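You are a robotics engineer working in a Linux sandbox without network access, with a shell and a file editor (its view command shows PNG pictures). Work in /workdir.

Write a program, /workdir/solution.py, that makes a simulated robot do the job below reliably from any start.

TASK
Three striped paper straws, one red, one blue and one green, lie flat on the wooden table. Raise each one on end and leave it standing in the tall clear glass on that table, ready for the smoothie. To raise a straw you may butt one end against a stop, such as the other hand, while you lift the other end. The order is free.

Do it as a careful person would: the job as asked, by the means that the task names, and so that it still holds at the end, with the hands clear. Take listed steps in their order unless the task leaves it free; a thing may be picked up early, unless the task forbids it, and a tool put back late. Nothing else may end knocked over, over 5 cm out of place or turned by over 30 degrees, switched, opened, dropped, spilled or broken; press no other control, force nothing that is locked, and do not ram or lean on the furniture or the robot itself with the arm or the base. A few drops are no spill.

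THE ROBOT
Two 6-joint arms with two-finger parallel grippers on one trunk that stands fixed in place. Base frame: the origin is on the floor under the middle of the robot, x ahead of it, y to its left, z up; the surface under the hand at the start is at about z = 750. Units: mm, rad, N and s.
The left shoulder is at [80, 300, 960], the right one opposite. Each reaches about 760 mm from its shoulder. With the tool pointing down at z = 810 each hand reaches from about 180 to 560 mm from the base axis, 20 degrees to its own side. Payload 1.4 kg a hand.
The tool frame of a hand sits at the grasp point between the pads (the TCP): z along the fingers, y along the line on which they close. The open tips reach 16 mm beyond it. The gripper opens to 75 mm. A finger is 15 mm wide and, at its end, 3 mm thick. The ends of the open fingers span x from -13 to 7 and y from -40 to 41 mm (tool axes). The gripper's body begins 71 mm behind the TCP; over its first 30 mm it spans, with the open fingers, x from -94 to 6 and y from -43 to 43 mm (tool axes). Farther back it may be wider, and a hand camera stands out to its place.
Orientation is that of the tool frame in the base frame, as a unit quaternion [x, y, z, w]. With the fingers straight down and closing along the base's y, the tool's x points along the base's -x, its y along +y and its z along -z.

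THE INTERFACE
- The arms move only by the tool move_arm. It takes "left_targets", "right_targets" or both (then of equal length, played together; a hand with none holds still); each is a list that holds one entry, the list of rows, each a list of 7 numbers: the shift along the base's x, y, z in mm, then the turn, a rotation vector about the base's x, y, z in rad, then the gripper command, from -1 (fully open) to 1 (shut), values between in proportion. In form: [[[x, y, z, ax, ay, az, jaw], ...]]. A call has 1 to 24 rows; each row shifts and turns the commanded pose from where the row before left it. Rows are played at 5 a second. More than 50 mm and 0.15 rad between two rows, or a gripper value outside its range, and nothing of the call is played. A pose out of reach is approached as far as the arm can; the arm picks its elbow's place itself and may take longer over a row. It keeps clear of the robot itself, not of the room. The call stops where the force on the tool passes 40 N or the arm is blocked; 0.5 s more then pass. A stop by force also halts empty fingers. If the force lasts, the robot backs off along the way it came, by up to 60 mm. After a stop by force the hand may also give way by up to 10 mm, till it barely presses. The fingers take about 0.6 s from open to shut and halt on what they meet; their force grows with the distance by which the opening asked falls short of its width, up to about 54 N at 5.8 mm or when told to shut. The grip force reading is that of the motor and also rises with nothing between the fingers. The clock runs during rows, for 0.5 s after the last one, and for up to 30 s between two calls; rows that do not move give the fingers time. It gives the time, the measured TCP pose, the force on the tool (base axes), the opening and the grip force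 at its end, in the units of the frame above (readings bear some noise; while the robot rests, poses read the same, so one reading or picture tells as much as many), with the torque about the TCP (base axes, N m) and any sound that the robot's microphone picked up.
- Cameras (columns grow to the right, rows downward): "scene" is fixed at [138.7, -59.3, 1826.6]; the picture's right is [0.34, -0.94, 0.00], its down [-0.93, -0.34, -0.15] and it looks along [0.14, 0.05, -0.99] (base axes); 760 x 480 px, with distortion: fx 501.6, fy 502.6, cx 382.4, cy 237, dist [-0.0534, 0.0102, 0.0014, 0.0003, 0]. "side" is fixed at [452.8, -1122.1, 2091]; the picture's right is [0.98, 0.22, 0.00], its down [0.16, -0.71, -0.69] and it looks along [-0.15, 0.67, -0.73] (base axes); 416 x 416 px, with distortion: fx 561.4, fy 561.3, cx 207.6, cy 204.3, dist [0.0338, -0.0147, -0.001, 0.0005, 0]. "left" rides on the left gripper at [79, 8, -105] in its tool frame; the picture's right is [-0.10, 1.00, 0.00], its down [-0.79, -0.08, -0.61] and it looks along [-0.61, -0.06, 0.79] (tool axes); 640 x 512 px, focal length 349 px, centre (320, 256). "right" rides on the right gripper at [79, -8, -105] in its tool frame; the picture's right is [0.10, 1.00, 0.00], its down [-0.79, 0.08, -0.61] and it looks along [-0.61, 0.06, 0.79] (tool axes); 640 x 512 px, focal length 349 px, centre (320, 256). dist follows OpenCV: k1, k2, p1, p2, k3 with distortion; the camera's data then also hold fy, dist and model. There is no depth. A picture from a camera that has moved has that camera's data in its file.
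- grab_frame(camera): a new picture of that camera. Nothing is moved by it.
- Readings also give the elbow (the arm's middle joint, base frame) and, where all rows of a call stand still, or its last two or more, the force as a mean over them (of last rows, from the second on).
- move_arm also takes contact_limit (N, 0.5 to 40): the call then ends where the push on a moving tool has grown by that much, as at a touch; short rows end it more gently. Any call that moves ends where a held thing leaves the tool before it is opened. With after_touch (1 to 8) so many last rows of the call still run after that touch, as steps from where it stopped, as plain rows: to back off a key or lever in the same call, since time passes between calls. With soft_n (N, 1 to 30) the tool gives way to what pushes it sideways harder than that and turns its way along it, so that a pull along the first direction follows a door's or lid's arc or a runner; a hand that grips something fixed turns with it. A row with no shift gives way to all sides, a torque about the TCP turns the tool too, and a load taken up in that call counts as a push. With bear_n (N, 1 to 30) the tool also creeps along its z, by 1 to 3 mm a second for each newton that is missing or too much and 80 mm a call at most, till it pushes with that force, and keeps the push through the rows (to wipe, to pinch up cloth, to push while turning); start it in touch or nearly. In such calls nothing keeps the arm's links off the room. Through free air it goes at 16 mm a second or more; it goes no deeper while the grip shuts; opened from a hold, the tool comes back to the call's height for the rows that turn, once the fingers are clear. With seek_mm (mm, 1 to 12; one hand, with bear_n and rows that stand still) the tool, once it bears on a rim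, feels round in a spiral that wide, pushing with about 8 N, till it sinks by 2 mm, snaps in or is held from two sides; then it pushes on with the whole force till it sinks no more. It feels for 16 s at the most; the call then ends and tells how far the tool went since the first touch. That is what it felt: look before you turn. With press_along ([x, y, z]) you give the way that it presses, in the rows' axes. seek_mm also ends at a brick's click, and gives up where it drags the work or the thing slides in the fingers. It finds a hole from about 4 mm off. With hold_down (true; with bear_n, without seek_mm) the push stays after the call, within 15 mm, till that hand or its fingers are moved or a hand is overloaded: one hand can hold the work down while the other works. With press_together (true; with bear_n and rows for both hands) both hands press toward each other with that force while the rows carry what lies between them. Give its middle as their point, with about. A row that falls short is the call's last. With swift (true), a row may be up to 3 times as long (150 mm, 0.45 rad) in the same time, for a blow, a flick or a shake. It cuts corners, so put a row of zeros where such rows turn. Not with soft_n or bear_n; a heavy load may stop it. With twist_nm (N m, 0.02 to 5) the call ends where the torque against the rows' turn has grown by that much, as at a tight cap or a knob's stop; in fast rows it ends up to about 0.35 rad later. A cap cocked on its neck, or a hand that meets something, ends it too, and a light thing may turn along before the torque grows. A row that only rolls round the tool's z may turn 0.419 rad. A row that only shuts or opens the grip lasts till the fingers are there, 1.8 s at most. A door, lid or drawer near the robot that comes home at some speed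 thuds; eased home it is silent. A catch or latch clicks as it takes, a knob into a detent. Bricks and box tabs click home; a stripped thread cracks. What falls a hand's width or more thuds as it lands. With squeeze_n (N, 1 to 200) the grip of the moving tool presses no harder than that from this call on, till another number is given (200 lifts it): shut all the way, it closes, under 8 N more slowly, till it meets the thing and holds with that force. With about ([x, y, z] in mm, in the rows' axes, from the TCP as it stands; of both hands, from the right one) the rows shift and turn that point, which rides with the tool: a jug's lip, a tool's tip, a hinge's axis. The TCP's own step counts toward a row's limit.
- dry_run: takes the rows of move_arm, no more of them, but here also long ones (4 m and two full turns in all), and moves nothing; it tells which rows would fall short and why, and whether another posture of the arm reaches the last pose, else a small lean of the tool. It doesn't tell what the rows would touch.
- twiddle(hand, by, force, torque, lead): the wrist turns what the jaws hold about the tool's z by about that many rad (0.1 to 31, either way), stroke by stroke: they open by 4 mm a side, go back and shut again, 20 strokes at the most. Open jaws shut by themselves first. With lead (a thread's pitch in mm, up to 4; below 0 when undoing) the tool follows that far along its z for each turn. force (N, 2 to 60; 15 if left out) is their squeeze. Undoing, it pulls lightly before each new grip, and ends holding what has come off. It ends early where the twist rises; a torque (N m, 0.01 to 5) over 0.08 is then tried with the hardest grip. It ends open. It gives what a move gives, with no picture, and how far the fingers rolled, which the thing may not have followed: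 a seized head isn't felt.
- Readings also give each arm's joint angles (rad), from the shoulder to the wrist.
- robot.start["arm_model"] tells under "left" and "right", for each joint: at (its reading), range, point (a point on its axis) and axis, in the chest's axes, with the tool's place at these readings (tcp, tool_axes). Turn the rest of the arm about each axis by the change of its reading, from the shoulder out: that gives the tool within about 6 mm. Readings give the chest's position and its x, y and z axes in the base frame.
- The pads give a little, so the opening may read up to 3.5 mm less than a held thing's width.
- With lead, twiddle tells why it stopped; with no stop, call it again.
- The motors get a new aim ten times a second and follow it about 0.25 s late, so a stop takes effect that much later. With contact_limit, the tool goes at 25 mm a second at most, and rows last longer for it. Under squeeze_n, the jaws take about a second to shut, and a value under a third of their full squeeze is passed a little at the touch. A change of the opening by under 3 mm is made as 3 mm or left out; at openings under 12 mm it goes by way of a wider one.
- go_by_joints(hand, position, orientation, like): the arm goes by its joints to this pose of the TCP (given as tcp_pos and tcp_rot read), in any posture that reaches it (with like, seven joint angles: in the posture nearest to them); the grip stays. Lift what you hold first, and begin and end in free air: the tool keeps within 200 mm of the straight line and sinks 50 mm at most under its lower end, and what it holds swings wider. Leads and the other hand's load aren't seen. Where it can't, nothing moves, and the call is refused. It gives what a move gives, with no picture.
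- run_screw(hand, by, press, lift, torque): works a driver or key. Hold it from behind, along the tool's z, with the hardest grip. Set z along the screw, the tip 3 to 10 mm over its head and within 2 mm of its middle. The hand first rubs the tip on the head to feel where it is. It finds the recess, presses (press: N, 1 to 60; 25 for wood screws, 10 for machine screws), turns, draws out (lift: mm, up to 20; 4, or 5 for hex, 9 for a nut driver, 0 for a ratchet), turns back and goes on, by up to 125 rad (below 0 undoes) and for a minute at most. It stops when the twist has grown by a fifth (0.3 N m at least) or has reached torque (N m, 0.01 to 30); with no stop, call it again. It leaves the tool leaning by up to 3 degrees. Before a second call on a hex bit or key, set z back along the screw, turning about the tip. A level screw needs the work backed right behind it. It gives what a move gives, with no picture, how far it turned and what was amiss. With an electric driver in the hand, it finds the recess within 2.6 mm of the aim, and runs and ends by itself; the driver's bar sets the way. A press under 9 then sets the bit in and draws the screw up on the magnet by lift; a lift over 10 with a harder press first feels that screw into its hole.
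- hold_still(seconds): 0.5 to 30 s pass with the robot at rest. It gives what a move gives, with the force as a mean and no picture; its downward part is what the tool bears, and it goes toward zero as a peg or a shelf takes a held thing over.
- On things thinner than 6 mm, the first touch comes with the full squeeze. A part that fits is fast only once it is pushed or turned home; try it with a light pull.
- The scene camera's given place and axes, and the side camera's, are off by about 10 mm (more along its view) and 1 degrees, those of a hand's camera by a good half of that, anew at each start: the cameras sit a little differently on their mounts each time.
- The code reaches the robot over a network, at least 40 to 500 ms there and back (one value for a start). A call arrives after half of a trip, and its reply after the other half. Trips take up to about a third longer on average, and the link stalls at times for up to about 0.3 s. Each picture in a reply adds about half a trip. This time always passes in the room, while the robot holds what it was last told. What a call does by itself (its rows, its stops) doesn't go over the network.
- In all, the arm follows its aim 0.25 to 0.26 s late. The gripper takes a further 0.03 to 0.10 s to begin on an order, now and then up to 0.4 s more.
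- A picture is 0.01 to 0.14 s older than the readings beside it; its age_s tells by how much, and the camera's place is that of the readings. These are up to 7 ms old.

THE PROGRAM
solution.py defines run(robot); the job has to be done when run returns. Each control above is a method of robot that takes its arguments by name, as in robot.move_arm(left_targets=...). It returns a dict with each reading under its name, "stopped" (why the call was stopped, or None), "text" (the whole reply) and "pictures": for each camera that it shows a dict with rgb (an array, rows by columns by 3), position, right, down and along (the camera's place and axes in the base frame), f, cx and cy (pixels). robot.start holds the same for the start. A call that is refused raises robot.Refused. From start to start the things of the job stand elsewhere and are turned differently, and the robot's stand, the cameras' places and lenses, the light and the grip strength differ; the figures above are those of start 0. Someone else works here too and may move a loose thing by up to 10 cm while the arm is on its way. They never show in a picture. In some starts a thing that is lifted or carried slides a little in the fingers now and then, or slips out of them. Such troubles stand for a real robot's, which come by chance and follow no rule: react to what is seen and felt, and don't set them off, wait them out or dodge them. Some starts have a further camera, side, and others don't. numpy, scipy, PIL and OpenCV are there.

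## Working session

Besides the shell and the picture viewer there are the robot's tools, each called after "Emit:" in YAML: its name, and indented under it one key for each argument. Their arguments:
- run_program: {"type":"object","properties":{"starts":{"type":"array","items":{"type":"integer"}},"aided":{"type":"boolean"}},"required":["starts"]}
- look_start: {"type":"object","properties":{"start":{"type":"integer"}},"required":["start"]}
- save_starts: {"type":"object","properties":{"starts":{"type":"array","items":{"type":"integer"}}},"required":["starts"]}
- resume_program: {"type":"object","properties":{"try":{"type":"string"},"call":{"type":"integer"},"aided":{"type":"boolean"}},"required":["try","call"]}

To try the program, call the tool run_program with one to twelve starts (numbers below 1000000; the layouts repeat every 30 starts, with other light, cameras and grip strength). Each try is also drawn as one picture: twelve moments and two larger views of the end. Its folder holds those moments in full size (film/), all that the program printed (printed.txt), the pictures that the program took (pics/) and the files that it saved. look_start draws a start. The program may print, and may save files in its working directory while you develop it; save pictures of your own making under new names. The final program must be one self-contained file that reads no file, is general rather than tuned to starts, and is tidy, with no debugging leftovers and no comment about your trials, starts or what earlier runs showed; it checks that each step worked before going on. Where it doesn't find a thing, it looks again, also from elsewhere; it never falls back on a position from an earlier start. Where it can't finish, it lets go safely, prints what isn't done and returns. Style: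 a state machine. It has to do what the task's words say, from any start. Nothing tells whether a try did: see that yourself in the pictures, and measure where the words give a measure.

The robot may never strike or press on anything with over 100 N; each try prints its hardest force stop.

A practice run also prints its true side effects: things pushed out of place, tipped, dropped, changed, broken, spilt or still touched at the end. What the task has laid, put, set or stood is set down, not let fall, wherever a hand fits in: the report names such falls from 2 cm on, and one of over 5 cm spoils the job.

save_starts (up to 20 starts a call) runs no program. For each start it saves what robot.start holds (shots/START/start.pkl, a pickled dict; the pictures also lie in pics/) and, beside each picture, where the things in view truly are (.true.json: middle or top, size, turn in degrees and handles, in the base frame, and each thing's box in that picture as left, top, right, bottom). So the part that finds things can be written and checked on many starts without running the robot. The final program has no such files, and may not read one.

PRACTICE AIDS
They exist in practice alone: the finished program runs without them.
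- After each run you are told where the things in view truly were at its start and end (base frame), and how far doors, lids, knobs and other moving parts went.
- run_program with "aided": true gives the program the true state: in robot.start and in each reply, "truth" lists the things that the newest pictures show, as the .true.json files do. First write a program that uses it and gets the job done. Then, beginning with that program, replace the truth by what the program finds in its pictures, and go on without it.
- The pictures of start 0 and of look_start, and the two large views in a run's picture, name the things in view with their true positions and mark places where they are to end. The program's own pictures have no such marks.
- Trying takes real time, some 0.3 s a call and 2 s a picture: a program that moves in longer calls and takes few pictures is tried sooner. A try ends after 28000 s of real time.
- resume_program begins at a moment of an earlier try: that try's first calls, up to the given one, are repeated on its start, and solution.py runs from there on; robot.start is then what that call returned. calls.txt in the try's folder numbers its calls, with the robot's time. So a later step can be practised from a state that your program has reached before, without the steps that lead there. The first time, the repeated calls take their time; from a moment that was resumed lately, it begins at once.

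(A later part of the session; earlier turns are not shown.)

```bash
cd /workdir; mkdir -p dev; cat > dev/lst.py <<'E'
import pickle, json, glob, sys, numpy as np
for s in range(40):
    st=pickle.load(open(f'shots/{s}/start.pkl','rb'))
    t=json.load(open(f'shots/{s}/pics/000_scene.true.json'))
    print(s, list(st['pictures'].keys()), st['pictures']['scene']['rgb'].shape, np.round(st['pictures']['scene']['position']), round(st['pictures']['scene']['f']), st['left_tcp_pos'], st['right_tcp_pos'], st['chest position'])
    for th in sorted(t['things'],key=lambda t:t['name']):
        print('     ',th['name'],th['centre'],th['size'],th['yaw'],th['tilt'],th['foot_top_z'], 'box' in th)
E
python3 dev/lst.py
```

```text
0 ['scene', 'right', 'left', 'side'] (480, 760, 3) [ 139.  -59. 1827.] 502 [397.8, 300.7, 885.4] [394.8, -302.5, 884.2] [-0.1, 0.1, 960.0]
      banana [609.0, 300.0, 769.0] [175.0, 62.0, 38.0] 90.0 0 [750.0, 788.0] True
      paper straw [279.0, -253.0, 753.0] [197.0, 6.0, 6.0] -16.0 0 [750.0, 756.0] True
      paper straw [319.0, 209.0, 753.0] [197.0, 6.0, 6.0] 171.0 0 [750.0, 756.0] True
      paper straw [208.0, -60.0, 753.0] [197.0, 6.0, 6.0] 86.0 0 [750.0, 756.0] True
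      tall glass [415.0, 127.0, 825.0] [64.0, 62.0, 150.0] -74.0 0 [750.0, 900.0] True
1 ['scene', 'right', 'left', 'side'] (480, 760, 3) [ 118.  179. 1794.] 518 [394.9, 299.7, 889.2] [397.8, -299.4, 884.1] [-0.0, -0.2, 960.0]
      banana [717.0, 300.0, 769.0] [175.0, 62.0, 38.0] 90.0 0 [750.0, 788.0] True
      paper straw [448.0, -188.0, 753.0] [197.0, 6.0, 6.0] 79.0 0 [750.0, 756.0] True
      paper straw [385.0, 236.0, 753.0] [197.0, 6.0, 6.0] -149.0 0 [750.0, 756.0] True
      paper straw [332.0, -56.0, 753.0] [197.0, 6.0, 6.0] -142.0 0 [750.0, 756.0] True
      tall glass [490.0, -32.0, 825.0] [64.0, 62.0, 150.0] -1.0 0 [750.0, 900.0] True
2 ['scene', 'right', 'left', 'side'] (480, 760, 3) [ 192.   71. 1790.] 595 [397.5, 302.6, 884.9] [397.7, -303.0, 884.4] [-0.2, -0.1, 960.0]
      banana [812.0, 300.0, 769.0] [175.0, 62.0, 38.0] 90.0 0 [750.0, 788.0] True
      paper straw [552.0, -214.0, 753.0] [197.0, 6.0, 6.0] -44.0 0 [750.0, 756.0] True
      paper straw [504.0, 92.0, 753.0] [197.0, 6.0, 6.0] -54.0 0 [750.0, 756.0] True
      paper straw [471.0, -70.0, 753.0] [197.0, 6.0, 6.0] -173.0 0 [750.0, 756.0] True
      tall glass [650.0, 108.0, 825.0] [64.0, 62.0, 150.0] 178.0 0 [750.0, 900.0] True
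3 ['scene', 'right', 'left', 'side'] (480, 760, 3) [ 218.  255. 1777.] 603 [397.7, 300.9, 885.2] [399.3, -303.5, 884.2] [-0.0, -0.0, 960.1]
      banana [784.0, 300.0, 769.0] [175.0, 62.0, 38.0] 90.0 0 [750.0, 788.0] True
      paper straw [535.0, -103.0, 753.0] [197.0, 6.0, 6.0] 126.0 0 [750.0, 756.0] True
      paper straw [585.0, 172.0, 753.0] [197.0, 6.0, 6.0] 12.0 0 [750.0, 756.0] True
      paper straw [336.0, 97.0, 753.0] [197.0, 6.0, 6.0] 28.0 0 [750.0, 756.0] True
      tall glass [636.0, 55.0, 825.0] [64.0, 62.0, 150.0] -153.0 0 [750.0, 900.0] True
4 ['scene', 'right', 'left', 'side'] (480, 760, 3) [  87.  -15. 1807.] 531 [395.8, 301.2, 887.4] [396.9, -298.4, 884.1] [-0.2, -0.1, 960.1]
      banana [600.0, 410.0, 769.0] [175.0, 62.0, 38.0] 90.0 0 [750.0, 788.0] True
      paper straw [298.0, -138.0, 753.0] [197.0, 6.0, 6.0] 10.0 0 [750.0, 756.0] True
      paper straw [272.0, 273.0, 753.0] [197.0, 6.0, 6.0] -176.0 0 [750.0, 756.0] True
      paper straw [210.0, 133.0, 753.0] [197.0, 6.0, 6.0] 131.0 0 [750.0, 756.0] True
      tall glass [403.0, 203.0, 825.0] [64.0, 62.0, 150.0] -90.0 0 [750.0, 900.0] True
5 ['scene', 'right', 'left', 'side'] (480, 760, 3) [ 199.  -45. 1793.] 502 [398.0, 300.3, 884.3] [397.1, -300.3, 884.3] [-0.2, -0.0, 960.0]
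      banana [666.0, 300.0, 769.0] [175.0, 62.0, 38.0] 90.0 0 [750.0, 788.0] True
      paper straw [371.0, -211.0, 753.0] [197.0, 6.0, 6.0] -15.0 0 [750.0, 756.0] True
      paper straw [414.0, 250.0, 753.0] [197.0, 6.0, 6.0] -154.0 0 [750.0, 756.0] True
      paper straw [340.0, -36.0, 753.0] [197.0, 6.0, 6.0] 73.0 0 [750.0, 756.0] True
      tall glass [544.0, -12.0, 825.0] [64.0, 62.0, 150.0] 163.0 0 [750.0, 900.0] True
6 ['scene', 'right', 'left', 'side'] (480, 760, 3) [ 422.  276. 1807.] 607 [397.3, 297.2, 885.0] [396.2, -302.8, 884.3] [0.0, -0.1, 960.0]
      banana [650.0, 207.0, 769.0] [175.0, 62.0, 38.0] 90.0 0 [750.0, 788.0] True
      paper straw [440.0, -251.0, 753.0] [197.0, 6.0, 6.0] -27.0 0 [750.0, 756.0] True
      paper straw [449.0, 139.0, 753.0] [197.0, 6.0, 6.0] -3.0 0 [750.0, 756.0] True
      paper straw [314.0, -90.0, 753.0] [197.0, 6.0, 6.0] -121.0 0 [750.0, 756.0] True
      tall glass [525.0, 56.0, 825.0] [64.0, 62.0, 150.0] 143.0 0 [750.0, 900.0] True
7 ['scene', 'right', 'left', 'side'] (480, 760, 3) [ 153.   46. 1827.] 529 [396.8, 301.1, 885.5] [398.2, -299.7, 884.3] [-0.0, -0.1, 959.9]
      banana [703.0, 300.0, 769.0] [175.0, 62.0, 38.0] 90.0 0 [750.0, 788.0] True
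      paper straw [405.0, -196.0, 753.0] [197.0, 6.0, 6.0] -64.0 0 [750.0, 756.0] True
      paper straw [540.0, 219.0, 753.0] [197.0, 6.0, 6.0] 114.0 0 [750.0, 756.0] True
      paper straw [330.0, 46.0, 753.0] [197.0, 6.0, 6.0] -65.0 0 [750.0, 756.0] True
      tall glass [543.0, 12.0, 825.0] [64.0, 62.0, 150.0] -70.0 0 [750.0, 900.0] True
8 ['scene', 'right', 'left', 'side'] (480, 760, 3) [ 464. -204. 1777.] 552 [396.5, 299.3, 885.2] [396.8, -303.2, 884.5] [-0.1, 0.1, 960.2]
      banana [600.0, 253.0, 769.0] [175.0, 62.0, 38.0] 90.0 0 [750.0, 788.0] True
      paper straw [398.0, -186.0, 753.0] [197.0, 6.0, 6.0] 13.0 0 [750.0, 756.0] True
      paper straw [311.0, 124.0, 753.0] [197.0, 6.0, 6.0] -113.0 0 [750.0, 756.0] True
      paper straw [228.0, -85.0, 753.0] [197.0, 6.0, 6.0] 125.0 0 [750.0, 756.0] True
      tall glass [408.0, -58.0, 825.0] [64.0, 62.0, 150.0] 57.0 0 [750.0, 900.0] True
9 ['scene', 'right', 'left', 'side'] (480, 760, 3) [ 148.  -40. 1808.] 463 [398.8, 297.4, 885.5] [398.0, -300.7, 884.4] [0.1, -0.1, 960.0]
      paper straw [673.0, -279.0, 753.0] [197.0, 6.0, 6.0] 173.0 0 [750.0, 756.0] True
      paper straw [607.0, 146.0, 753.0] [197.0, 6.0, 6.0] 88.0 0 [750.0, 756.0] True
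      paper straw [453.0, -68.0, 753.0] [197.0, 6.0, 6.0] 147.0 0 [750.0, 756.0] True
      tall glass [772.0, -19.0, 825.0] [64.0, 62.0, 150.0] 23.0 0 [750.0, 900.0] True
10 ['scene', 'right', 'left', 'side'] (480, 760, 3) [ 333.  168. 1792.] 530 [398.7, 300.3, 884.6] [398.0, -302.6, 884.3] [0.1, -0.1, 960.2]
      banana [600.0, 331.0, 769.0] [175.0, 62.0, 38.0] 90.0 0 [750.0, 788.0] True
      paper straw [389.0, -168.0, 753.0] [197.0, 6.0, 6.0] -180.0 0 [750.0, 756.0] True
      paper straw [416.0, 202.0, 753.0] [197.0, 6.0, 6.0] 62.0 0 [750.0, 756.0] True
      paper straw [289.0, -22.0, 753.0] [197.0, 6.0, 6.0] -12.0 0 [750.0, 756.0] True
      tall glass [491.0, -52.0, 825.0] [64.0, 62.0, 150.0] -54.0 0 [750.0, 900.0] True
11 ['scene', 'right', 'left', 'side'] (480, 760, 3) [ 460. -195. 1813.] 558 [396.4, 300.9, 885.7] [393.8, -300.5, 884.6] [-0.1, 0.1, 959.9]
      paper straw [466.0, -175.0, 753.0] [197.0, 6.0, 6.0] -110.0 0 [750.0, 756.0] True
      paper straw [547.0, 277.0, 753.0] [197.0, 6.0, 6.0] 76.0 0 [750.0, 756.0] True
      paper straw [421.0, 49.0, 753.0] [197.0, 6.0, 6.0] 41.0 0 [750.0, 756.0] True
      tall glass [685.0, 41.0, 825.0] [64.0, 62.0, 150.0] 164.0 0 [750.0, 900.0] True
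12 ['scene', 'right', 'left', 'side'] (480, 760, 3) [ 212. -184. 1838.] 582 [398.8, 297.7, 884.7] [396.4, -299.4, 884.3] [-0.1, -0.0, 960.0]
      banana [600.0, 404.0, 769.0] [175.0, 62.0, 38.0] 90.0 0 [750.0, 788.0] True
      paper straw [408.0, -2.0, 753.0] [197.0, 6.0, 6.0] -8.0 0 [750.0, 756.0] True
      paper straw [404.0, 355.0, 753.0] [197.0, 6.0, 6.0] 61.0 0 [750.0, 756.0] True
      paper straw [235.0, 234.0, 753.0] [197.0, 6.0, 6.0] -3.0 0 [750.0, 756.0] True
      tall glass [314.0, 136.0, 825.0] [64.0, 62.0, 150.0] -165.0 0 [750.0, 900.0] True
13 ['scene', 'right', 'left', 'side'] (480, 760, 3) [  22. -141. 1842.] 607 [399.1, 301.6, 885.3] [397.9, -302.8, 884.4] [0.0, 0.1, 959.9]
      banana [650.0, 366.0, 769.0] [175.0, 62.0, 38.0] 90.0 0 [750.0, 788.0] True
      paper straw [434.0, 18.0, 753.0] [197.0, 6.0, 6.0] 105.0 0 [750.0, 756.0] True
      paper straw [447.0, 319.0, 753.0] [197.0, 6.0, 6.0] 101.0 0 [750.0, 756.0] True
      paper straw [255.0, 175.0, 753.0] [197.0, 6.0, 6.0] 121.0 0 [750.0, 756.0] True
      tall glass [366.0, 169.0, 825.0] [64.0, 62.0, 150.0] 4.0 0 [750.0, 900.0] True
14 ['scene', 'right', 'left', 'side'] (480, 760, 3) [ 242. -235. 1785.] 591 [399.2, 301.3, 884.3] [397.4, -299.1, 884.3] [0.1, 0.1, 960.2]
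      banana [600.0, 391.0, 769.0] [175.0, 62.0, 38.0] 90.0 0 [750.0, 788.0] True
      paper straw [328.0, -112.0, 753.0] [197.0, 6.0, 6.0] -41.0 0 [750.0, 756.0] True
      paper straw [295.0, 314.0, 753.0] [197.0, 6.0, 6.0] -14.0 0 [750.0, 756.0] True
      paper straw [277.0, 118.0, 753.0] [197.0, 6.0, 6.0] 103.0 0 [750.0, 756.0] True
      tall glass [361.0, 180.0, 825.0] [64.0, 62.0, 150.0] -134.0 0 [750.0, 900.0] True
15 ['scene', 'right', 'left', 'side'] (480, 760, 3) [ 355. -282. 1761.] 607 [393.8, 299.2, 888.6] [397.2, -303.0, 883.8] [0.0, -0.0, 960.0]
      banana [650.0, 403.0, 769.0] [175.0, 62.0, 38.0] 90.0 0 [750.0, 788.0] True
      paper straw [500.0, -54.0, 753.0] [197.0, 6.0, 6.0] 136.0 0 [750.0, 756.0] True
      paper straw [296.0, 271.0, 753.0] [197.0, 6.0, 6.0] 7.0 0 [750.0, 756.0] True
      paper straw [258.0, 53.0, 753.0] [197.0, 6.0, 6.0] -130.0 0 [750.0, 756.0] True
      tall glass [518.0, 134.0, 825.0] [64.0, 62.0, 150.0] 36.0 0 [750.0, 900.0] True
16 ['scene', 'right', 'left', 'side'] (480, 760, 3) [ 333.  138. 1856.] 607 [394.9, 299.6, 890.0] [397.8, -302.8, 884.5] [0.1, 0.1, 959.9]
      banana [650.0, 117.0, 769.0] [175.0, 62.0, 38.0] 90.0 0 [750.0, 788.0] True
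      paper straw [303.0, -395.0, 753.0] [197.0, 6.0, 6.0] 70.0 0 [750.0, 756.0] True
      paper straw [319.0, 18.0, 753.0] [197.0, 6.0, 6.0] -28.0 0 [750.0, 756.0] True
      paper straw [277.0, -150.0, 753.0] [197.0, 6.0, 6.0] -37.0 0 [750.0, 756.0] True
      tall glass [583.0, -153.0, 825.0] [64.0, 62.0, 150.0] 44.0 0 [750.0, 900.0] True
17 ['scene', 'right', 'left', 'side'] (480, 760, 3) [ 138.   48. 2151.] 607 [397.5, 299.1, 885.0] [396.5, -303.1, 884.1] [0.1, -0.0, 959.8]
      banana [767.0, 300.0, 769.0] [175.0, 62.0, 38.0] 90.0 0 [750.0, 788.0] True
      paper straw [592.0, -212.0, 753.0] [197.0, 6.0, 6.0] -172.0 0 [750.0, 756.0] True
      paper straw [506.0, 232.0, 753.0] [197.0, 6.0, 6.0] 136.0 0 [750.0, 756.0] True
      paper straw [438.0, -29.0, 753.0] [197.0, 6.0, 6.0] 156.0 0 [750.0, 756.0] True
      tall glass [615.0, 4.0, 825.0] [64.0, 62.0, 150.0] 83.0 0 [750.0, 900.0] True
18 ['scene', 'right', 'left', 'side'] (480, 760, 3) [ 411. -166. 1813.] 607 [397.5, 301.6, 885.2] [397.3, -302.6, 884.1] [-0.0, 0.1, 959.9]
      banana [650.0, 440.0, 769.0] [175.0, 62.0, 38.0] 90.0 0 [750.0, 788.0] True
      paper straw [476.0, -21.0, 753.0] [197.0, 6.0, 6.0] -168.0 0 [750.0, 756.0] True
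      paper straw [368.0, 362.0, 753.0] [197.0, 6.0, 6.0] 20.0 0 [750.0, 756.0] True
      paper straw [231.0, 148.0, 753.0] [197.0, 6.0, 6.0] 97.0 0 [750.0, 756.0] True
      tall glass [429.0, 72.0, 825.0] [64.0, 62.0, 150.0] 53.0 0 [750.0, 900.0] True
19 ['scene', 'right', 'left', 'side'] (480, 760, 3) [ 174.  -34. 1816.] 473 [393.9, 297.3, 891.8] [395.0, -300.4, 885.1] [0.0, 0.1, 960.1]
      banana [560.0, 350.0, 769.0] [175.0, 62.0, 38.0] 90.0 0 [750.0, 788.0] True
      paper straw [279.0, -91.0, 753.0] [197.0, 6.0, 6.0] 70.0 0 [750.0, 756.0] True
      paper straw [378.0, 239.0, 753.0] [197.0, 6.0, 6.0] -154.0 0 [750.0, 756.0] True
      paper straw [202.0, 132.0, 753.0] [197.0, 6.0, 6.0] -103.0 0 [750.0, 756.0] True
      tall glass [447.0, -13.0, 825.0] [64.0, 62.0, 150.0] 23.0 0 [750.0, 900.0] True
20 ['scene', 'right', 'left', 'side'] (480, 760, 3) [ 172.   97. 1839.] 511 [396.8, 299.3, 884.7] [395.5, -303.0, 884.4] [0.1, -0.2, 959.9]
      banana [600.0, 193.0, 769.0] [175.0, 62.0, 38.0] 90.0 0 [750.0, 788.0] True
      paper straw [434.0, -248.0, 753.0] [197.0, 6.0, 6.0] 0.0 0 [750.0, 756.0] True
      paper straw [361.0, 123.0, 753.0] [197.0, 6.0, 6.0] 47.0 0 [750.0, 756.0] True
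      paper straw [270.0, -150.0, 753.0] [197.0, 6.0, 6.0] -137.0 0 [750.0, 756.0] True
      tall glass [491.0, -140.0, 825.0] [64.0, 62.0, 150.0] -30.0 0 [750.0, 900.0] True
21 ['scene', 'right', 'left', 'side'] (480, 760, 3) [ 366. -250. 1808.] 559 [398.2, 299.4, 885.6] [399.0, -303.3, 884.5] [-0.0, -0.1, 959.8]
      banana [700.0, 448.0, 769.0] [175.0, 62.0, 38.0] 90.0 0 [750.0, 788.0] True
      paper straw [495.0, -88.0, 753.0] [197.0, 6.0, 6.0] -49.0 0 [750.0, 756.0] True
      paper straw [345.0, 349.0, 753.0] [197.0, 6.0, 6.0] -82.0 0 [750.0, 756.0] True
      paper straw [329.0, 80.0, 753.0] [197.0, 6.0, 6.0] -45.0 0 [750.0, 756.0] True
      tall glass [448.0, 208.0, 825.0] [64.0, 62.0, 150.0] -13.0 0 [750.0, 900.0] True
22 ['scene', 'right', 'left', 'side'] (480, 760, 3) [ 286.  100. 1809.] 528 [397.5, 300.1, 884.6] [397.2, -303.3, 884.3] [-0.2, -0.0, 960.0]
      banana [650.0, 255.0, 769.0] [175.0, 62.0, 38.0] 90.0 0 [750.0, 788.0] True
      paper straw [424.0, -143.0, 753.0] [197.0, 6.0, 6.0] -160.0 0 [750.0, 756.0] True
      paper straw [311.0, 163.0, 753.0] [197.0, 6.0, 6.0] -84.0 0 [750.0, 756.0] True
      paper straw [225.0, -5.0, 753.0] [197.0, 6.0, 6.0] -79.0 0 [750.0, 756.0] True
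      tall glass [510.0, -17.0, 825.0] [64.0, 62.0, 150.0] 51.0 0 [750.0, 900.0] True
23 ['scene', 'right', 'left', 'side'] (480, 760, 3) [ 188. -154. 1829.] 607 [398.4, 297.4, 885.0] [398.4, -300.2, 884.2] [-0.1, 0.1, 960.0]
      banana [702.0, 300.0, 769.0] [175.0, 62.0, 38.0] 90.0 0 [750.0, 788.0] True
      paper straw [529.0, -209.0, 753.0] [197.0, 6.0, 6.0] 150.0 0 [750.0, 756.0] True
      paper straw [526.0, 252.0, 753.0] [197.0, 6.0, 6.0] -141.0 0 [750.0, 756.0] True
      paper straw [368.0, 8.0, 753.0] [197.0, 6.0, 6.0] -49.0 0 [750.0, 756.0] True
      tall glass [542.0, -64.0, 825.0] [64.0, 62.0, 150.0] -62.0 0 [750.0, 900.0] True
24 ['scene', 'right', 'left', 'side'] (480, 760, 3) [ 196.  -54. 1773.] 459 [396.8, 302.6, 884.4] [397.2, -302.0, 884.5] [-0.0, -0.0, 959.9]
      banana [600.0, 383.0, 769.0] [175.0, 62.0, 38.0] 90.0 0 [750.0, 788.0] True
      paper straw [272.0, -148.0, 753.0] [197.0, 6.0, 6.0] -126.0 0 [750.0, 756.0] True
      paper straw [327.0, 156.0, 753.0] [197.0, 6.0, 6.0] -101.0 0 [750.0, 756.0] True
      paper straw [242.0, 51.0, 753.0] [197.0, 6.0, 6.0] -64.0 0 [750.0, 756.0] True
      tall glass [478.0, 35.0, 825.0] [64.0, 62.0, 150.0] -110.0 0 [750.0, 900.0] True
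25 ['scene', 'right', 'left', 'side'] (480, 760, 3) [ 252.  160. 1795.] 607 [396.9, 301.2, 885.2] [396.3, -300.7, 884.2] [-0.1, 0.0, 960.0]
      banana [717.0, 300.0, 769.0] [175.0, 62.0, 38.0] 90.0 0 [750.0, 788.0] True
      paper straw [495.0, -228.0, 753.0] [197.0, 6.0, 6.0] -108.0 0 [750.0, 756.0] True
      paper straw [533.0, 226.0, 753.0] [197.0, 6.0, 6.0] 12.0 0 [750.0, 756.0] True
      paper straw [471.0, 59.0, 753.0] [197.0, 6.0, 6.0] -178.0 0 [750.0, 756.0] True
      tall glass [505.0, -59.0, 825.0] [64.0, 62.0, 150.0] -124.0 0 [750.0, 900.0] True
26 ['scene', 'right', 'left', 'side'] (480, 760, 3) [  62.   58. 1789.] 445 [399.2, 300.1, 884.9] [398.0, -297.0, 884.2] [0.0, 0.1, 960.0]
      banana [650.0, 283.0, 769.0] [175.0, 62.0, 38.0] 90.0 0 [750.0, 788.0] True
      paper straw [388.0, -157.0, 753.0] [197.0, 6.0, 6.0] 54.0 0 [750.0, 756.0] True
      paper straw [309.0, 296.0, 753.0] [197.0, 6.0, 6.0] -13.0 0 [750.0, 756.0] True
      paper straw [239.0, 55.0, 753.0] [197.0, 6.0, 6.0] -118.0 0 [750.0, 756.0] True
      tall glass [581.0, 40.0, 825.0] [64.0, 62.0, 150.0] -142.0 0 [750.0, 900.0] True
27 ['scene', 'right', 'left', 'side'] (480, 760, 3) [ 202. -164. 1770.] 565 [399.2, 298.5, 884.9] [397.6, -302.7, 884.4] [-0.1, 0.0, 960.0]
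      banana [604.0, 300.0, 769.0] [175.0, 62.0, 38.0] 90.0 0 [750.0, 788.0] True
      paper straw [273.0, -140.0, 753.0] [197.0, 6.0, 6.0] -148.0 0 [750.0, 756.0] True
      paper straw [313.0, 157.0, 753.0] [197.0, 6.0, 6.0] 70.0 0 [750.0, 756.0] True
      paper straw [209.0, 91.0, 753.0] [197.0, 6.0, 6.0] -93.0 0 [750.0, 756.0] True
      tall glass [462.0, 6.0, 825.0] [64.0, 62.0, 150.0] -68.0 0 [750.0, 900.0] True
28 ['scene', 'right', 'left', 'side'] (480, 760, 3) [ 289.   94. 1830.] 532 [396.8, 302.4, 885.3] [398.7, -299.7, 884.6] [-0.0, -0.0, 960.0]
      banana [600.0, 163.0, 769.0] [175.0, 62.0, 38.0] 90.0 0 [750.0, 788.0] True
      paper straw [340.0, -247.0, 753.0] [197.0, 6.0, 6.0] -84.0 0 [750.0, 756.0] True
      paper straw [409.0, 162.0, 753.0] [197.0, 6.0, 6.0] 179.0 0 [750.0, 756.0] True
      paper straw [252.0, -83.0, 753.0] [197.0, 6.0, 6.0] 178.0 0 [750.0, 756.0] True
      tall glass [434.0, -79.0, 825.0] [64.0, 62.0, 150.0] 80.0 0 [750.0, 900.0] True
29 ['scene', 'right', 'left', 'side'] (480, 760, 3) [ 166.   27. 1846.] 593 [397.5, 302.5, 885.4] [396.1, -302.4, 884.5] [0.2, 0.2, 960.1]
      banana [632.0, 250.0, 769.0] [175.0, 62.0, 38.0] 90.0 0 [750.0, 788.0] True
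      paper straw [449.0, -193.0, 753.0] [197.0, 6.0, 6.0] 57.0 0 [750.0, 756.0] True
      paper straw [406.0, 193.0, 753.0] [197.0, 6.0, 6.0] 92.0 0 [750.0, 756.0] True
      paper straw [306.0, 20.0, 753.0] [197.0, 6.0, 6.0] 124.0 0 [750.0, 756.0] True
      tall glass [470.0, -33.0, 825.0] [64.0, 62.0, 150.0] 94.0 0 [750.0, 900.0] True
30 ['scene', 'right', 'left', 'side'] (480, 760, 3) [ 298.   62. 1822.] 500 [397.4, 298.0, 884.5] [395.9, -302.6, 884.0] [0.1, -0.0, 960.0]
      banana [609.0, 300.0, 769.0] [175.0, 62.0, 38.0] 90.0 0 [750.0, 788.0] True
      paper straw [279.0, -253.0, 753.0] [197.0, 6.0, 6.0] -16.0 0 [750.0, 756.0] True
      paper straw [319.0, 209.0, 753.0] [197.0, 6.0, 6.0] 171.0 0 [750.0, 756.0] True
      paper straw [208.0, -60.0, 753.0] [197.0, 6.0, 6.0] 86.0 0 [750.0, 756.0] True
      tall glass [415.0, 127.0, 825.0] [64.0, 62.0, 150.0] -74.0 0 [750.0, 900.0] True
31 ['scene', 'right', 'left', 'side'] (480, 760, 3) [ 253.  -65. 1829.] 607 [394.2, 297.6, 889.5] [397.5, -299.6, 884.4] [-0.1, 0.0, 960.1]
      banana [717.0, 300.0, 769.0] [175.0, 62.0, 38.0] 90.0 0 [750.0, 788.0] True
      paper straw [448.0, -188.0, 753.0] [197.0, 6.0, 6.0] 79.0 0 [750.0, 756.0] True
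      paper straw [385.0, 236.0, 753.0] [197.0, 6.0, 6.0] -149.0 0 [750.0, 756.0] True
      paper straw [332.0, -56.0, 753.0] [197.0, 6.0, 6.0] -142.0 0 [750.0, 756.0] True
      tall glass [490.0, -32.0, 825.0] [64.0, 62.0, 150.0] -1.0 0 [750.0, 900.0] True
32 ['scene', 'right', 'left', 'side'] (480, 760, 3) [ 175.   50. 1786.] 587 [397.7, 299.6, 885.6] [397.6, -299.6, 884.6] [0.0, -0.1, 959.9]
      banana [812.0, 300.0, 769.0] [175.0, 62.0, 38.0] 90.0 0 [750.0, 788.0] True
      paper straw [552.0, -214.0, 753.0] [197.0, 6.0, 6.0] -44.0 0 [750.0, 756.0] True
      paper straw [504.0, 92.0, 753.0] [197.0, 6.0, 6.0] -54.0 0 [750.0, 756.0] True
      paper straw [471.0, -70.0, 753.0] [197.0, 6.0, 6.0] -173.0 0 [750.0, 756.0] True
      tall glass [650.0, 108.0, 825.0] [64.0, 62.0, 150.0] 178.0 0 [750.0, 900.0] True
33 ['scene', 'right', 'left', 'side'] (480, 760, 3) [ 183.  247. 1772.] 542 [397.9, 299.3, 885.6] [399.3, -301.2, 885.0] [0.1, 0.3, 960.0]
      banana [784.0, 300.0, 769.0] [175.0, 62.0, 38.0] 90.0 0 [750.0, 788.0] True
      paper straw [535.0, -103.0, 753.0] [197.0, 6.0, 6.0] 126.0 0 [750.0, 756.0] True
      paper straw [585.0, 172.0, 753.0] [197.0, 6.0, 6.0] 12.0 0 [750.0, 756.0] True
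      paper straw [336.0, 97.0, 753.0] [197.0, 6.0, 6.0] 28.0 0 [750.0, 756.0] True
      tall glass [636.0, 55.0, 825.0] [64.0, 62.0, 150.0] -153.0 0 [750.0, 900.0] True
34 ['scene', 'right', 'left', 'side'] (480, 760, 3) [ 306. -378. 2100.] 607 [396.4, 297.7, 888.2] [396.9, -298.6, 884.2] [0.0, -0.2, 960.0]
      banana [600.0, 410.0, 769.0] [175.0, 62.0, 38.0] 90.0 0 [750.0, 788.0] True
      paper straw [298.0, -138.0, 753.0] [197.0, 6.0, 6.0] 10.0 0 [750.0, 756.0] True
      paper straw [272.0, 273.0, 753.0] [197.0, 6.0, 6.0] -176.0 0 [750.0, 756.0] True
      paper straw [210.0, 133.0, 753.0] [197.0, 6.0, 6.0] 131.0 0 [750.0, 756.0] True
      tall glass [403.0, 203.0, 825.0] [64.0, 62.0, 150.0] -90.0 0 [750.0, 900.0] True
35 ['scene', 'right', 'left', 'side'] (480, 760, 3) [ 249.  105. 1794.] 500 [398.3, 300.2, 884.8] [397.3, -299.5, 884.5] [0.0, 0.1, 959.9]
      banana [666.0, 300.0, 769.0] [175.0, 62.0, 38.0] 90.0 0 [750.0, 788.0] True
      paper straw [371.0, -211.0, 753.0] [197.0, 6.0, 6.0] -15.0 0 [750.0, 756.0] True
      paper straw [414.0, 250.0, 753.0] [197.0, 6.0, 6.0] -154.0 0 [750.0, 756.0] True
      paper straw [340.0, -36.0, 753.0] [197.0, 6.0, 6.0] 73.0 0 [750.0, 756.0] True
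      tall glass [544.0, -12.0, 825.0] [64.0, 62.0, 150.0] 163.0 0 [750.0, 900.0] True
36 ['scene', 'right', 'left', 'side'] (480, 760, 3) [ 378.  266. 1818.] 607 [397.3, 299.5, 885.2] [396.4, -300.2, 884.0] [-0.1, -0.1, 959.9]
      banana [650.0, 207.0, 769.0] [175.0, 62.0, 38.0] 90.0 0 [750.0, 788.0] True
      paper straw [440.0, -251.0, 753.0] [197.0, 6.0, 6.0] -27.0 0 [750.0, 756.0] True
      paper straw [449.0, 139.0, 753.0] [197.0, 6.0, 6.0] -3.0 0 [750.0, 756.0] True
      paper straw [314.0, -90.0, 753.0] [197.0, 6.0, 6.0] -121.0 0 [750.0, 756.0] True
      tall glass [525.0, 56.0, 825.0] [64.0, 62.0, 150.0] 143.0 0 [750.0, 900.0] True
37 ['scene', 'right', 'left', 'side'] (480, 760, 3) [ 258.   61. 1843.] 594 [397.1, 300.6, 885.7] [398.1, -303.3, 884.5] [-0.1, -0.1, 960.1]
      banana [703.0, 300.0, 769.0] [175.0, 62.0, 38.0] 90.0 0 [750.0, 788.0] True
      paper straw [405.0, -196.0, 753.0] [197.0, 6.0, 6.0] -64.0 0 [750.0, 756.0] True
      paper straw [540.0, 219.0, 753.0] [197.0, 6.0, 6.0] 114.0 0 [750.0, 756.0] True
      paper straw [330.0, 46.0, 753.0] [197.0, 6.0, 6.0] -65.0 0 [750.0, 756.0] True
      tall glass [543.0, 12.0, 825.0] [64.0, 62.0, 150.0] -70.0 0 [750.0, 900.0] True
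38 ['scene', 'right', 'left', 'side'] (480, 760, 3) [ 321.   98. 1824.] 607 [396.4, 300.3, 885.1] [396.8, -300.3, 884.5] [0.2, -0.0, 960.2]
      banana [600.0, 253.0, 769.0] [175.0, 62.0, 38.0] 90.0 0 [750.0, 788.0] True
      paper straw [398.0, -186.0, 753.0] [197.0, 6.0, 6.0] 13.0 0 [750.0, 756.0] True
      paper straw [311.0, 124.0, 753.0] [197.0, 6.0, 6.0] -113.0 0 [750.0, 756.0] True
      paper straw [228.0, -85.0, 753.0] [197.0, 6.0, 6.0] 125.0 0 [750.0, 756.0] True
      tall glass [408.0, -58.0, 825.0] [64.0, 62.0, 150.0] 57.0 0 [750.0, 900.0] True
39 ['scene', 'right', 'left', 'side'] (480, 760, 3) [ 233.  -57. 1840.] 463 [399.0, 298.0, 885.0] [397.7, -299.7, 884.6] [-0.0, -0.0, 960.0]
      paper straw [673.0, -279.0, 753.0] [197.0, 6.0, 6.0] 173.0 0 [750.0, 756.0] True
      paper straw [607.0, 146.0, 753.0] [197.0, 6.0, 6.0] 88.0 0 [750.0, 756.0] True
      paper straw [453.0, -68.0, 753.0] [197.0, 6.0, 6.0] 147.0 0 [750.0, 756.0] True
      tall glass [772.0, -19.0, 825.0] [64.0, 62.0, 150.0] 23.0 0 [750.0, 900.0] True
```

```bash
cd /workdir; cat > dev/mont.py <<'E'
import cv2, sys, numpy as np
def mont(ims, cols, scale=1.0):
    h=max(i.shape[0] for i in ims); w=max(i.shape[1] for i in ims)
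    rows=(len(ims)+cols-1)//cols
    out=np.zeros((rows*h,cols*w,3),np.uint8)
    for k,i in enumerate(ims):
        out[(k//cols)*h:(k//cols)*h+i.shape[0],(k%cols)*w:(k%cols)*w+i.shape[1]]=i
    if scale!=1: out=cv2.resize(out,None,fx=scale,fy=scale,interpolation=cv2.INTER_AREA if scale<1 else cv2.INTER_CUBIC)
    return out
if __name__=='__main__':
    out=sys.argv[1]; cols=int(sys.argv[2]); sc=float(sys.argv[3])
    ims=[]
    for f in sys.argv[4:]:
        i=cv2.imread(f); cv2.putText(i,f[-28:],(4,14),0,0.5,(0,255,255),1); ims.append(i)
    cv2.imwrite(out,mont(ims,cols,sc))
E
mkdir -p v; python3 dev/mont.py v/a.png 2 1 shots/{1,2,3,4,9,11}/pics/000_scene.png;  python3 dev/mont.py v/b.png 3 0.8 shots/{12,13,14,15,16,17,18,19,21,34,39,26}/pics/000_scene.png
```

```text
(no output)
```

View /workdir/v/a.png

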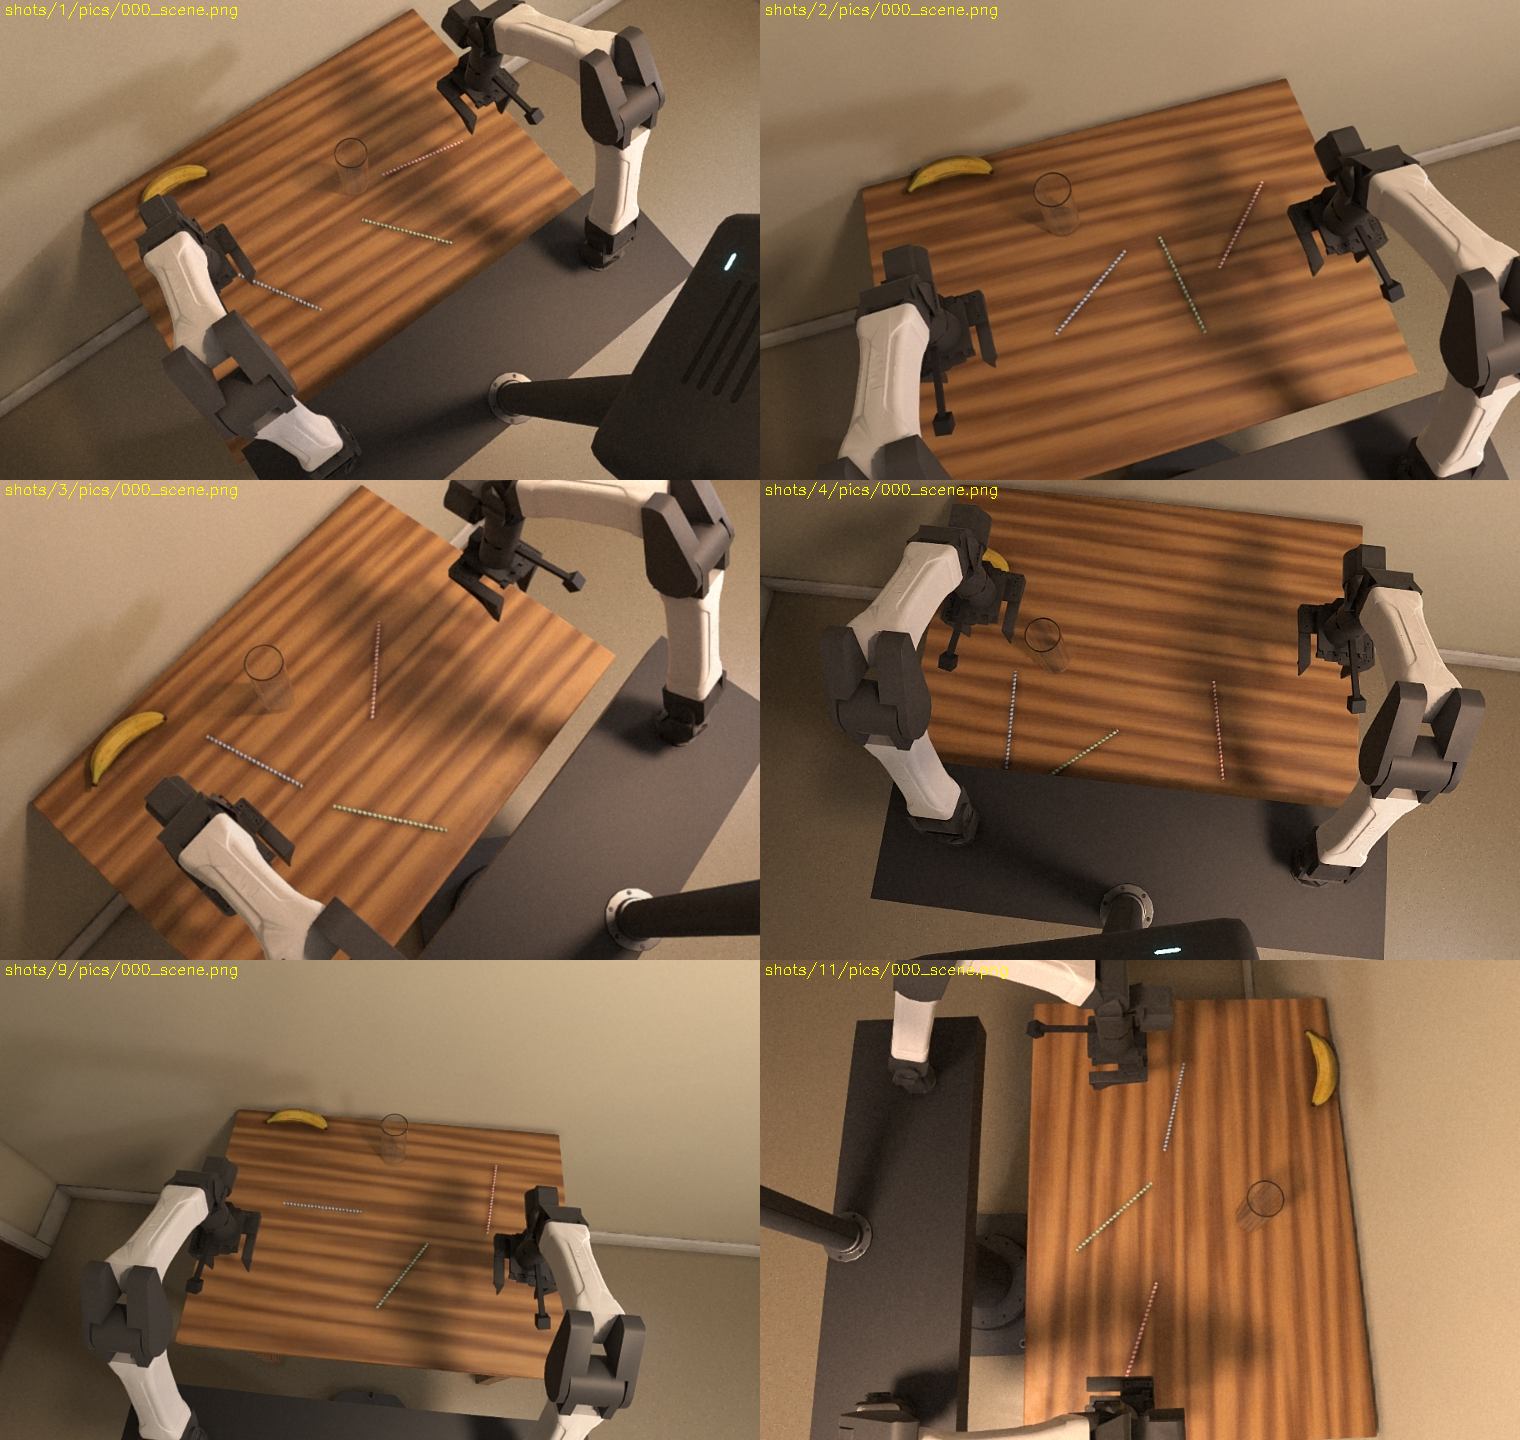

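View /workdir/v/b.png

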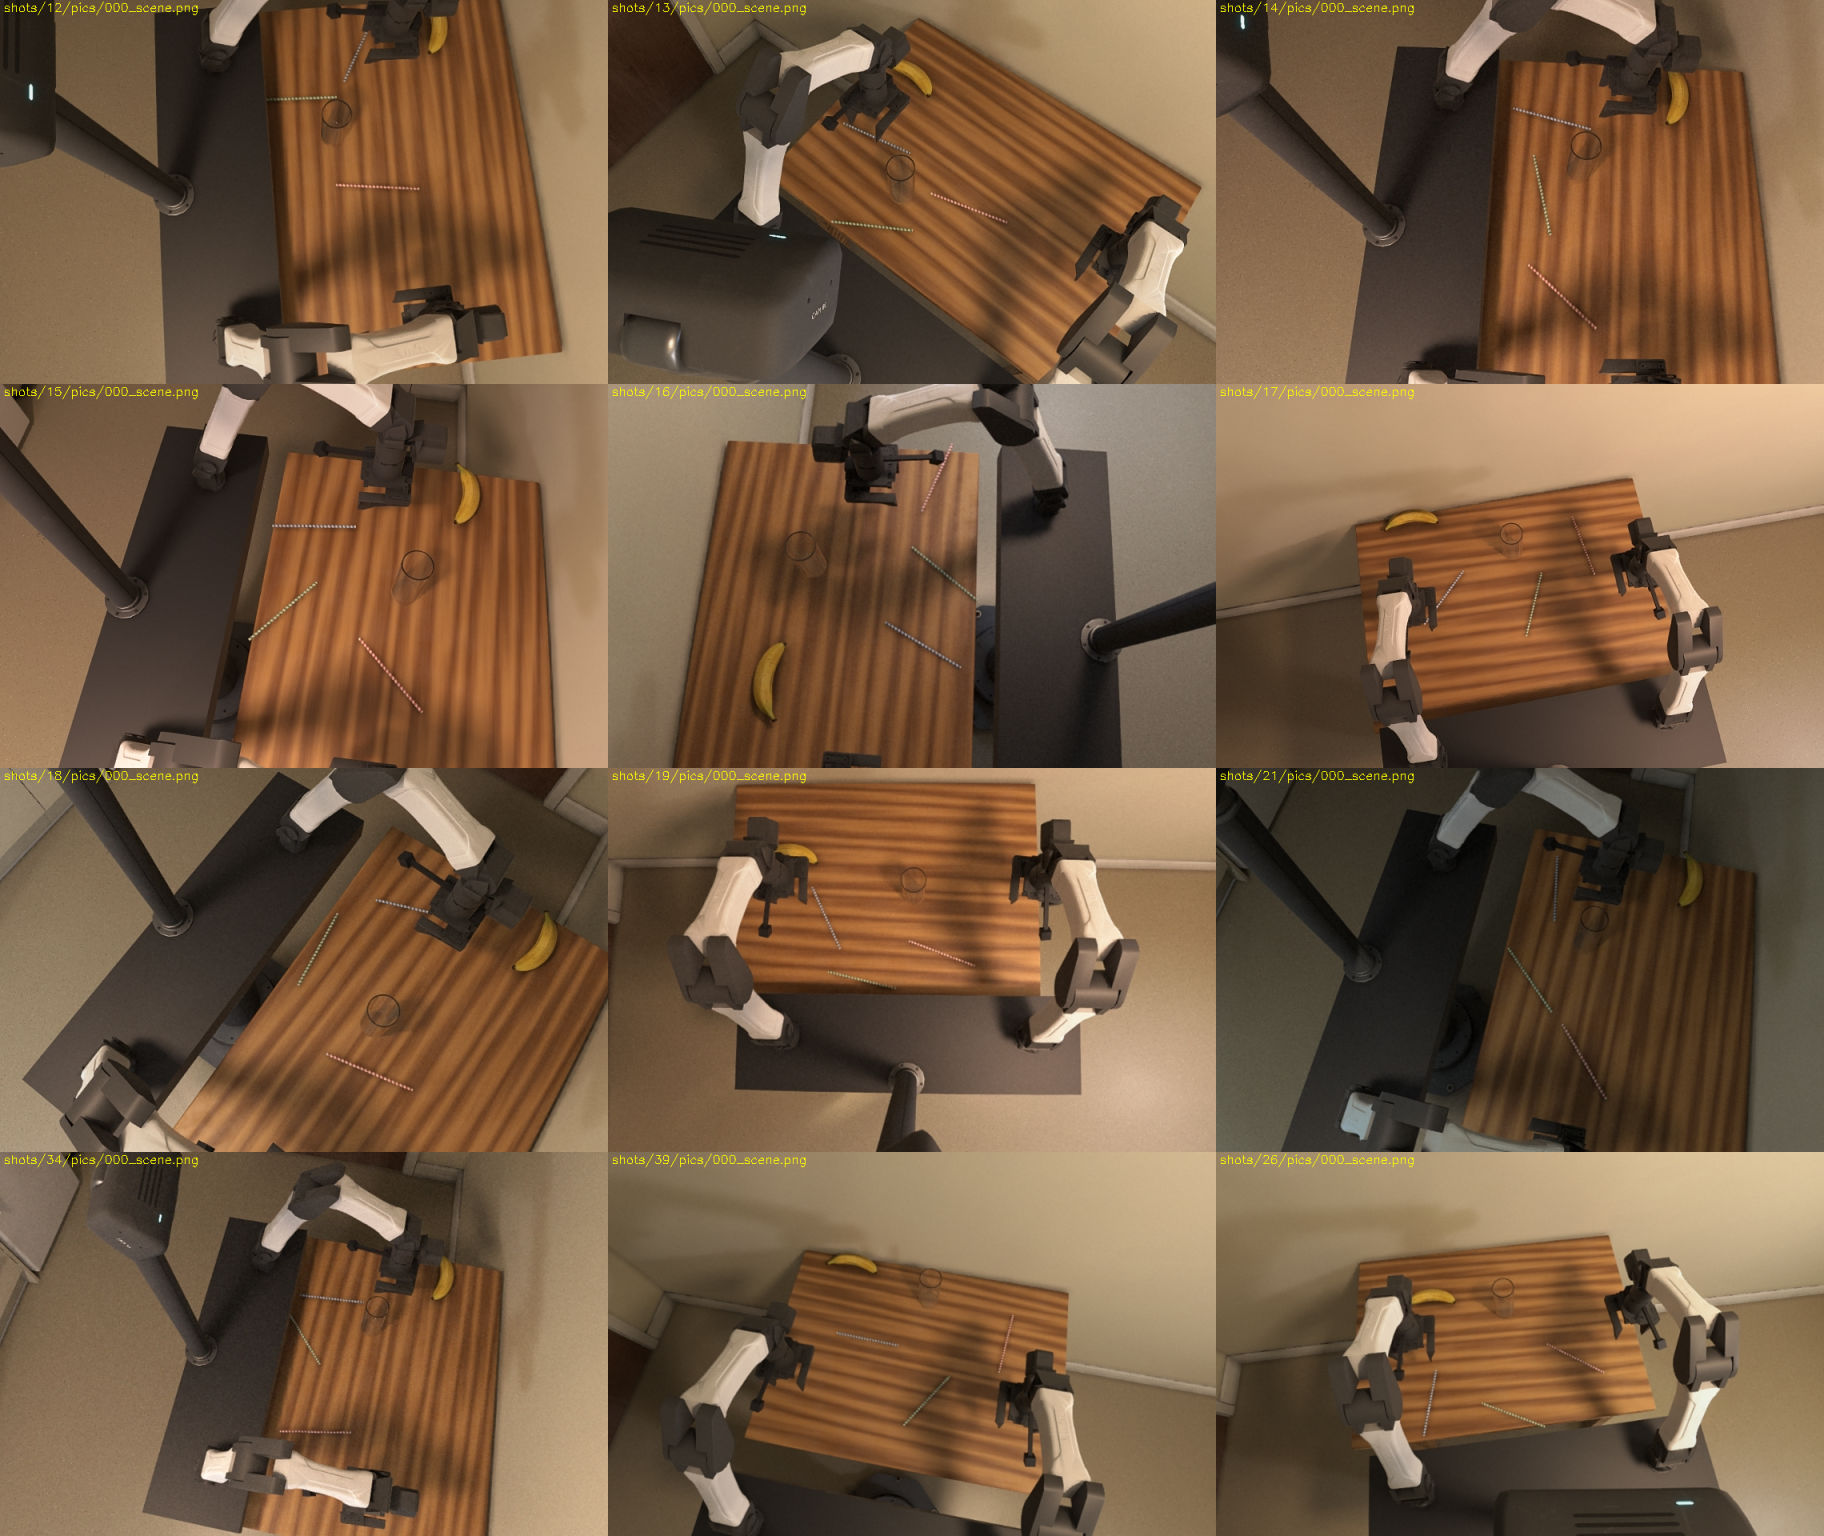

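```bash
cd /workdir; cat > dev/common.py <<'E'
import pickle, json, numpy as np, cv2
def load(s):
    st=pickle.load(open(f'/workdir/shots/{s}/start.pkl','rb'))
    t=json.load(open(f'/workdir/shots/{s}/pics/000_scene.true.json'))['things']
    return st,t
def proj(p,P):
    P=np.atleast_2d(P)-np.array(p['position'])
    x=P@np.array(p['right']);y=P@np.array(p['down']);z=P@np.array(p['along'])
    x=x/z;y=y/z
    if 'dist' in p:
        k1,k2,p1,p2,k3=p['dist'];r=x*x+y*y;f=1+k1*r+k2*r*r+k3*r**3
        x,y=x*f+2*p1*x*y+p2*(r+2*x*x),y*f+p1*(r+2*y*y)+2*p2*x*y
    return np.stack([p['cx']+p['f']*x,p['cy']+p.get('fy',p['f'])*y],1),z
def ends(t):
    c=np.array(t['centre']);a=np.radians(t['yaw']);d=np.array([np.cos(a),np.sin(a),0])*98.5
    return np.array([c-d,c+d])
def overlay(p,things):
    im=cv2.cvtColor(p['rgb'],cv2.COLOR_RGB2BGR).copy()
    for t in things:
        if 'straw' in t['name']:
            e=ends(t); P=e[0]+np.linspace(0,1,11)[:,None]*(e[1]-e[0])
        elif 'glass' in t['name']:
            a=np.linspace(0,6.28,16); c=np.array(t['centre'])
            P=np.concatenate([np.stack([c[0]+31*np.cos(a),c[1]+31*np.sin(a),z+0*a],1) for z in (750,900)])
        else: continue
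        uv,z=proj(p,P)
        for (u,v),zz in zip(uv,z):
            if zz>10 and abs(u)<2000 and abs(v)<2000: cv2.circle(im,(int(round(u)),int(round(v))),1,(0,255,0),-1)
    return im
E
cat > dev/t1.py <<'E'
from common import *
from mont import mont
ims=[]
for s,c in [(1,'left'),(5,'left'),(4,'left'),(21,'left'),(2,'right'),(23,'right'),(25,'left'),(13,'left'),(20,'right')]:
    st,t=load(s); ims.append(overlay(st['pictures'][c],t))
cv2.imwrite('/workdir/v/a.png',mont(ims,3))
E
cd dev; python3 t1.py
```

```text
(no output)
```

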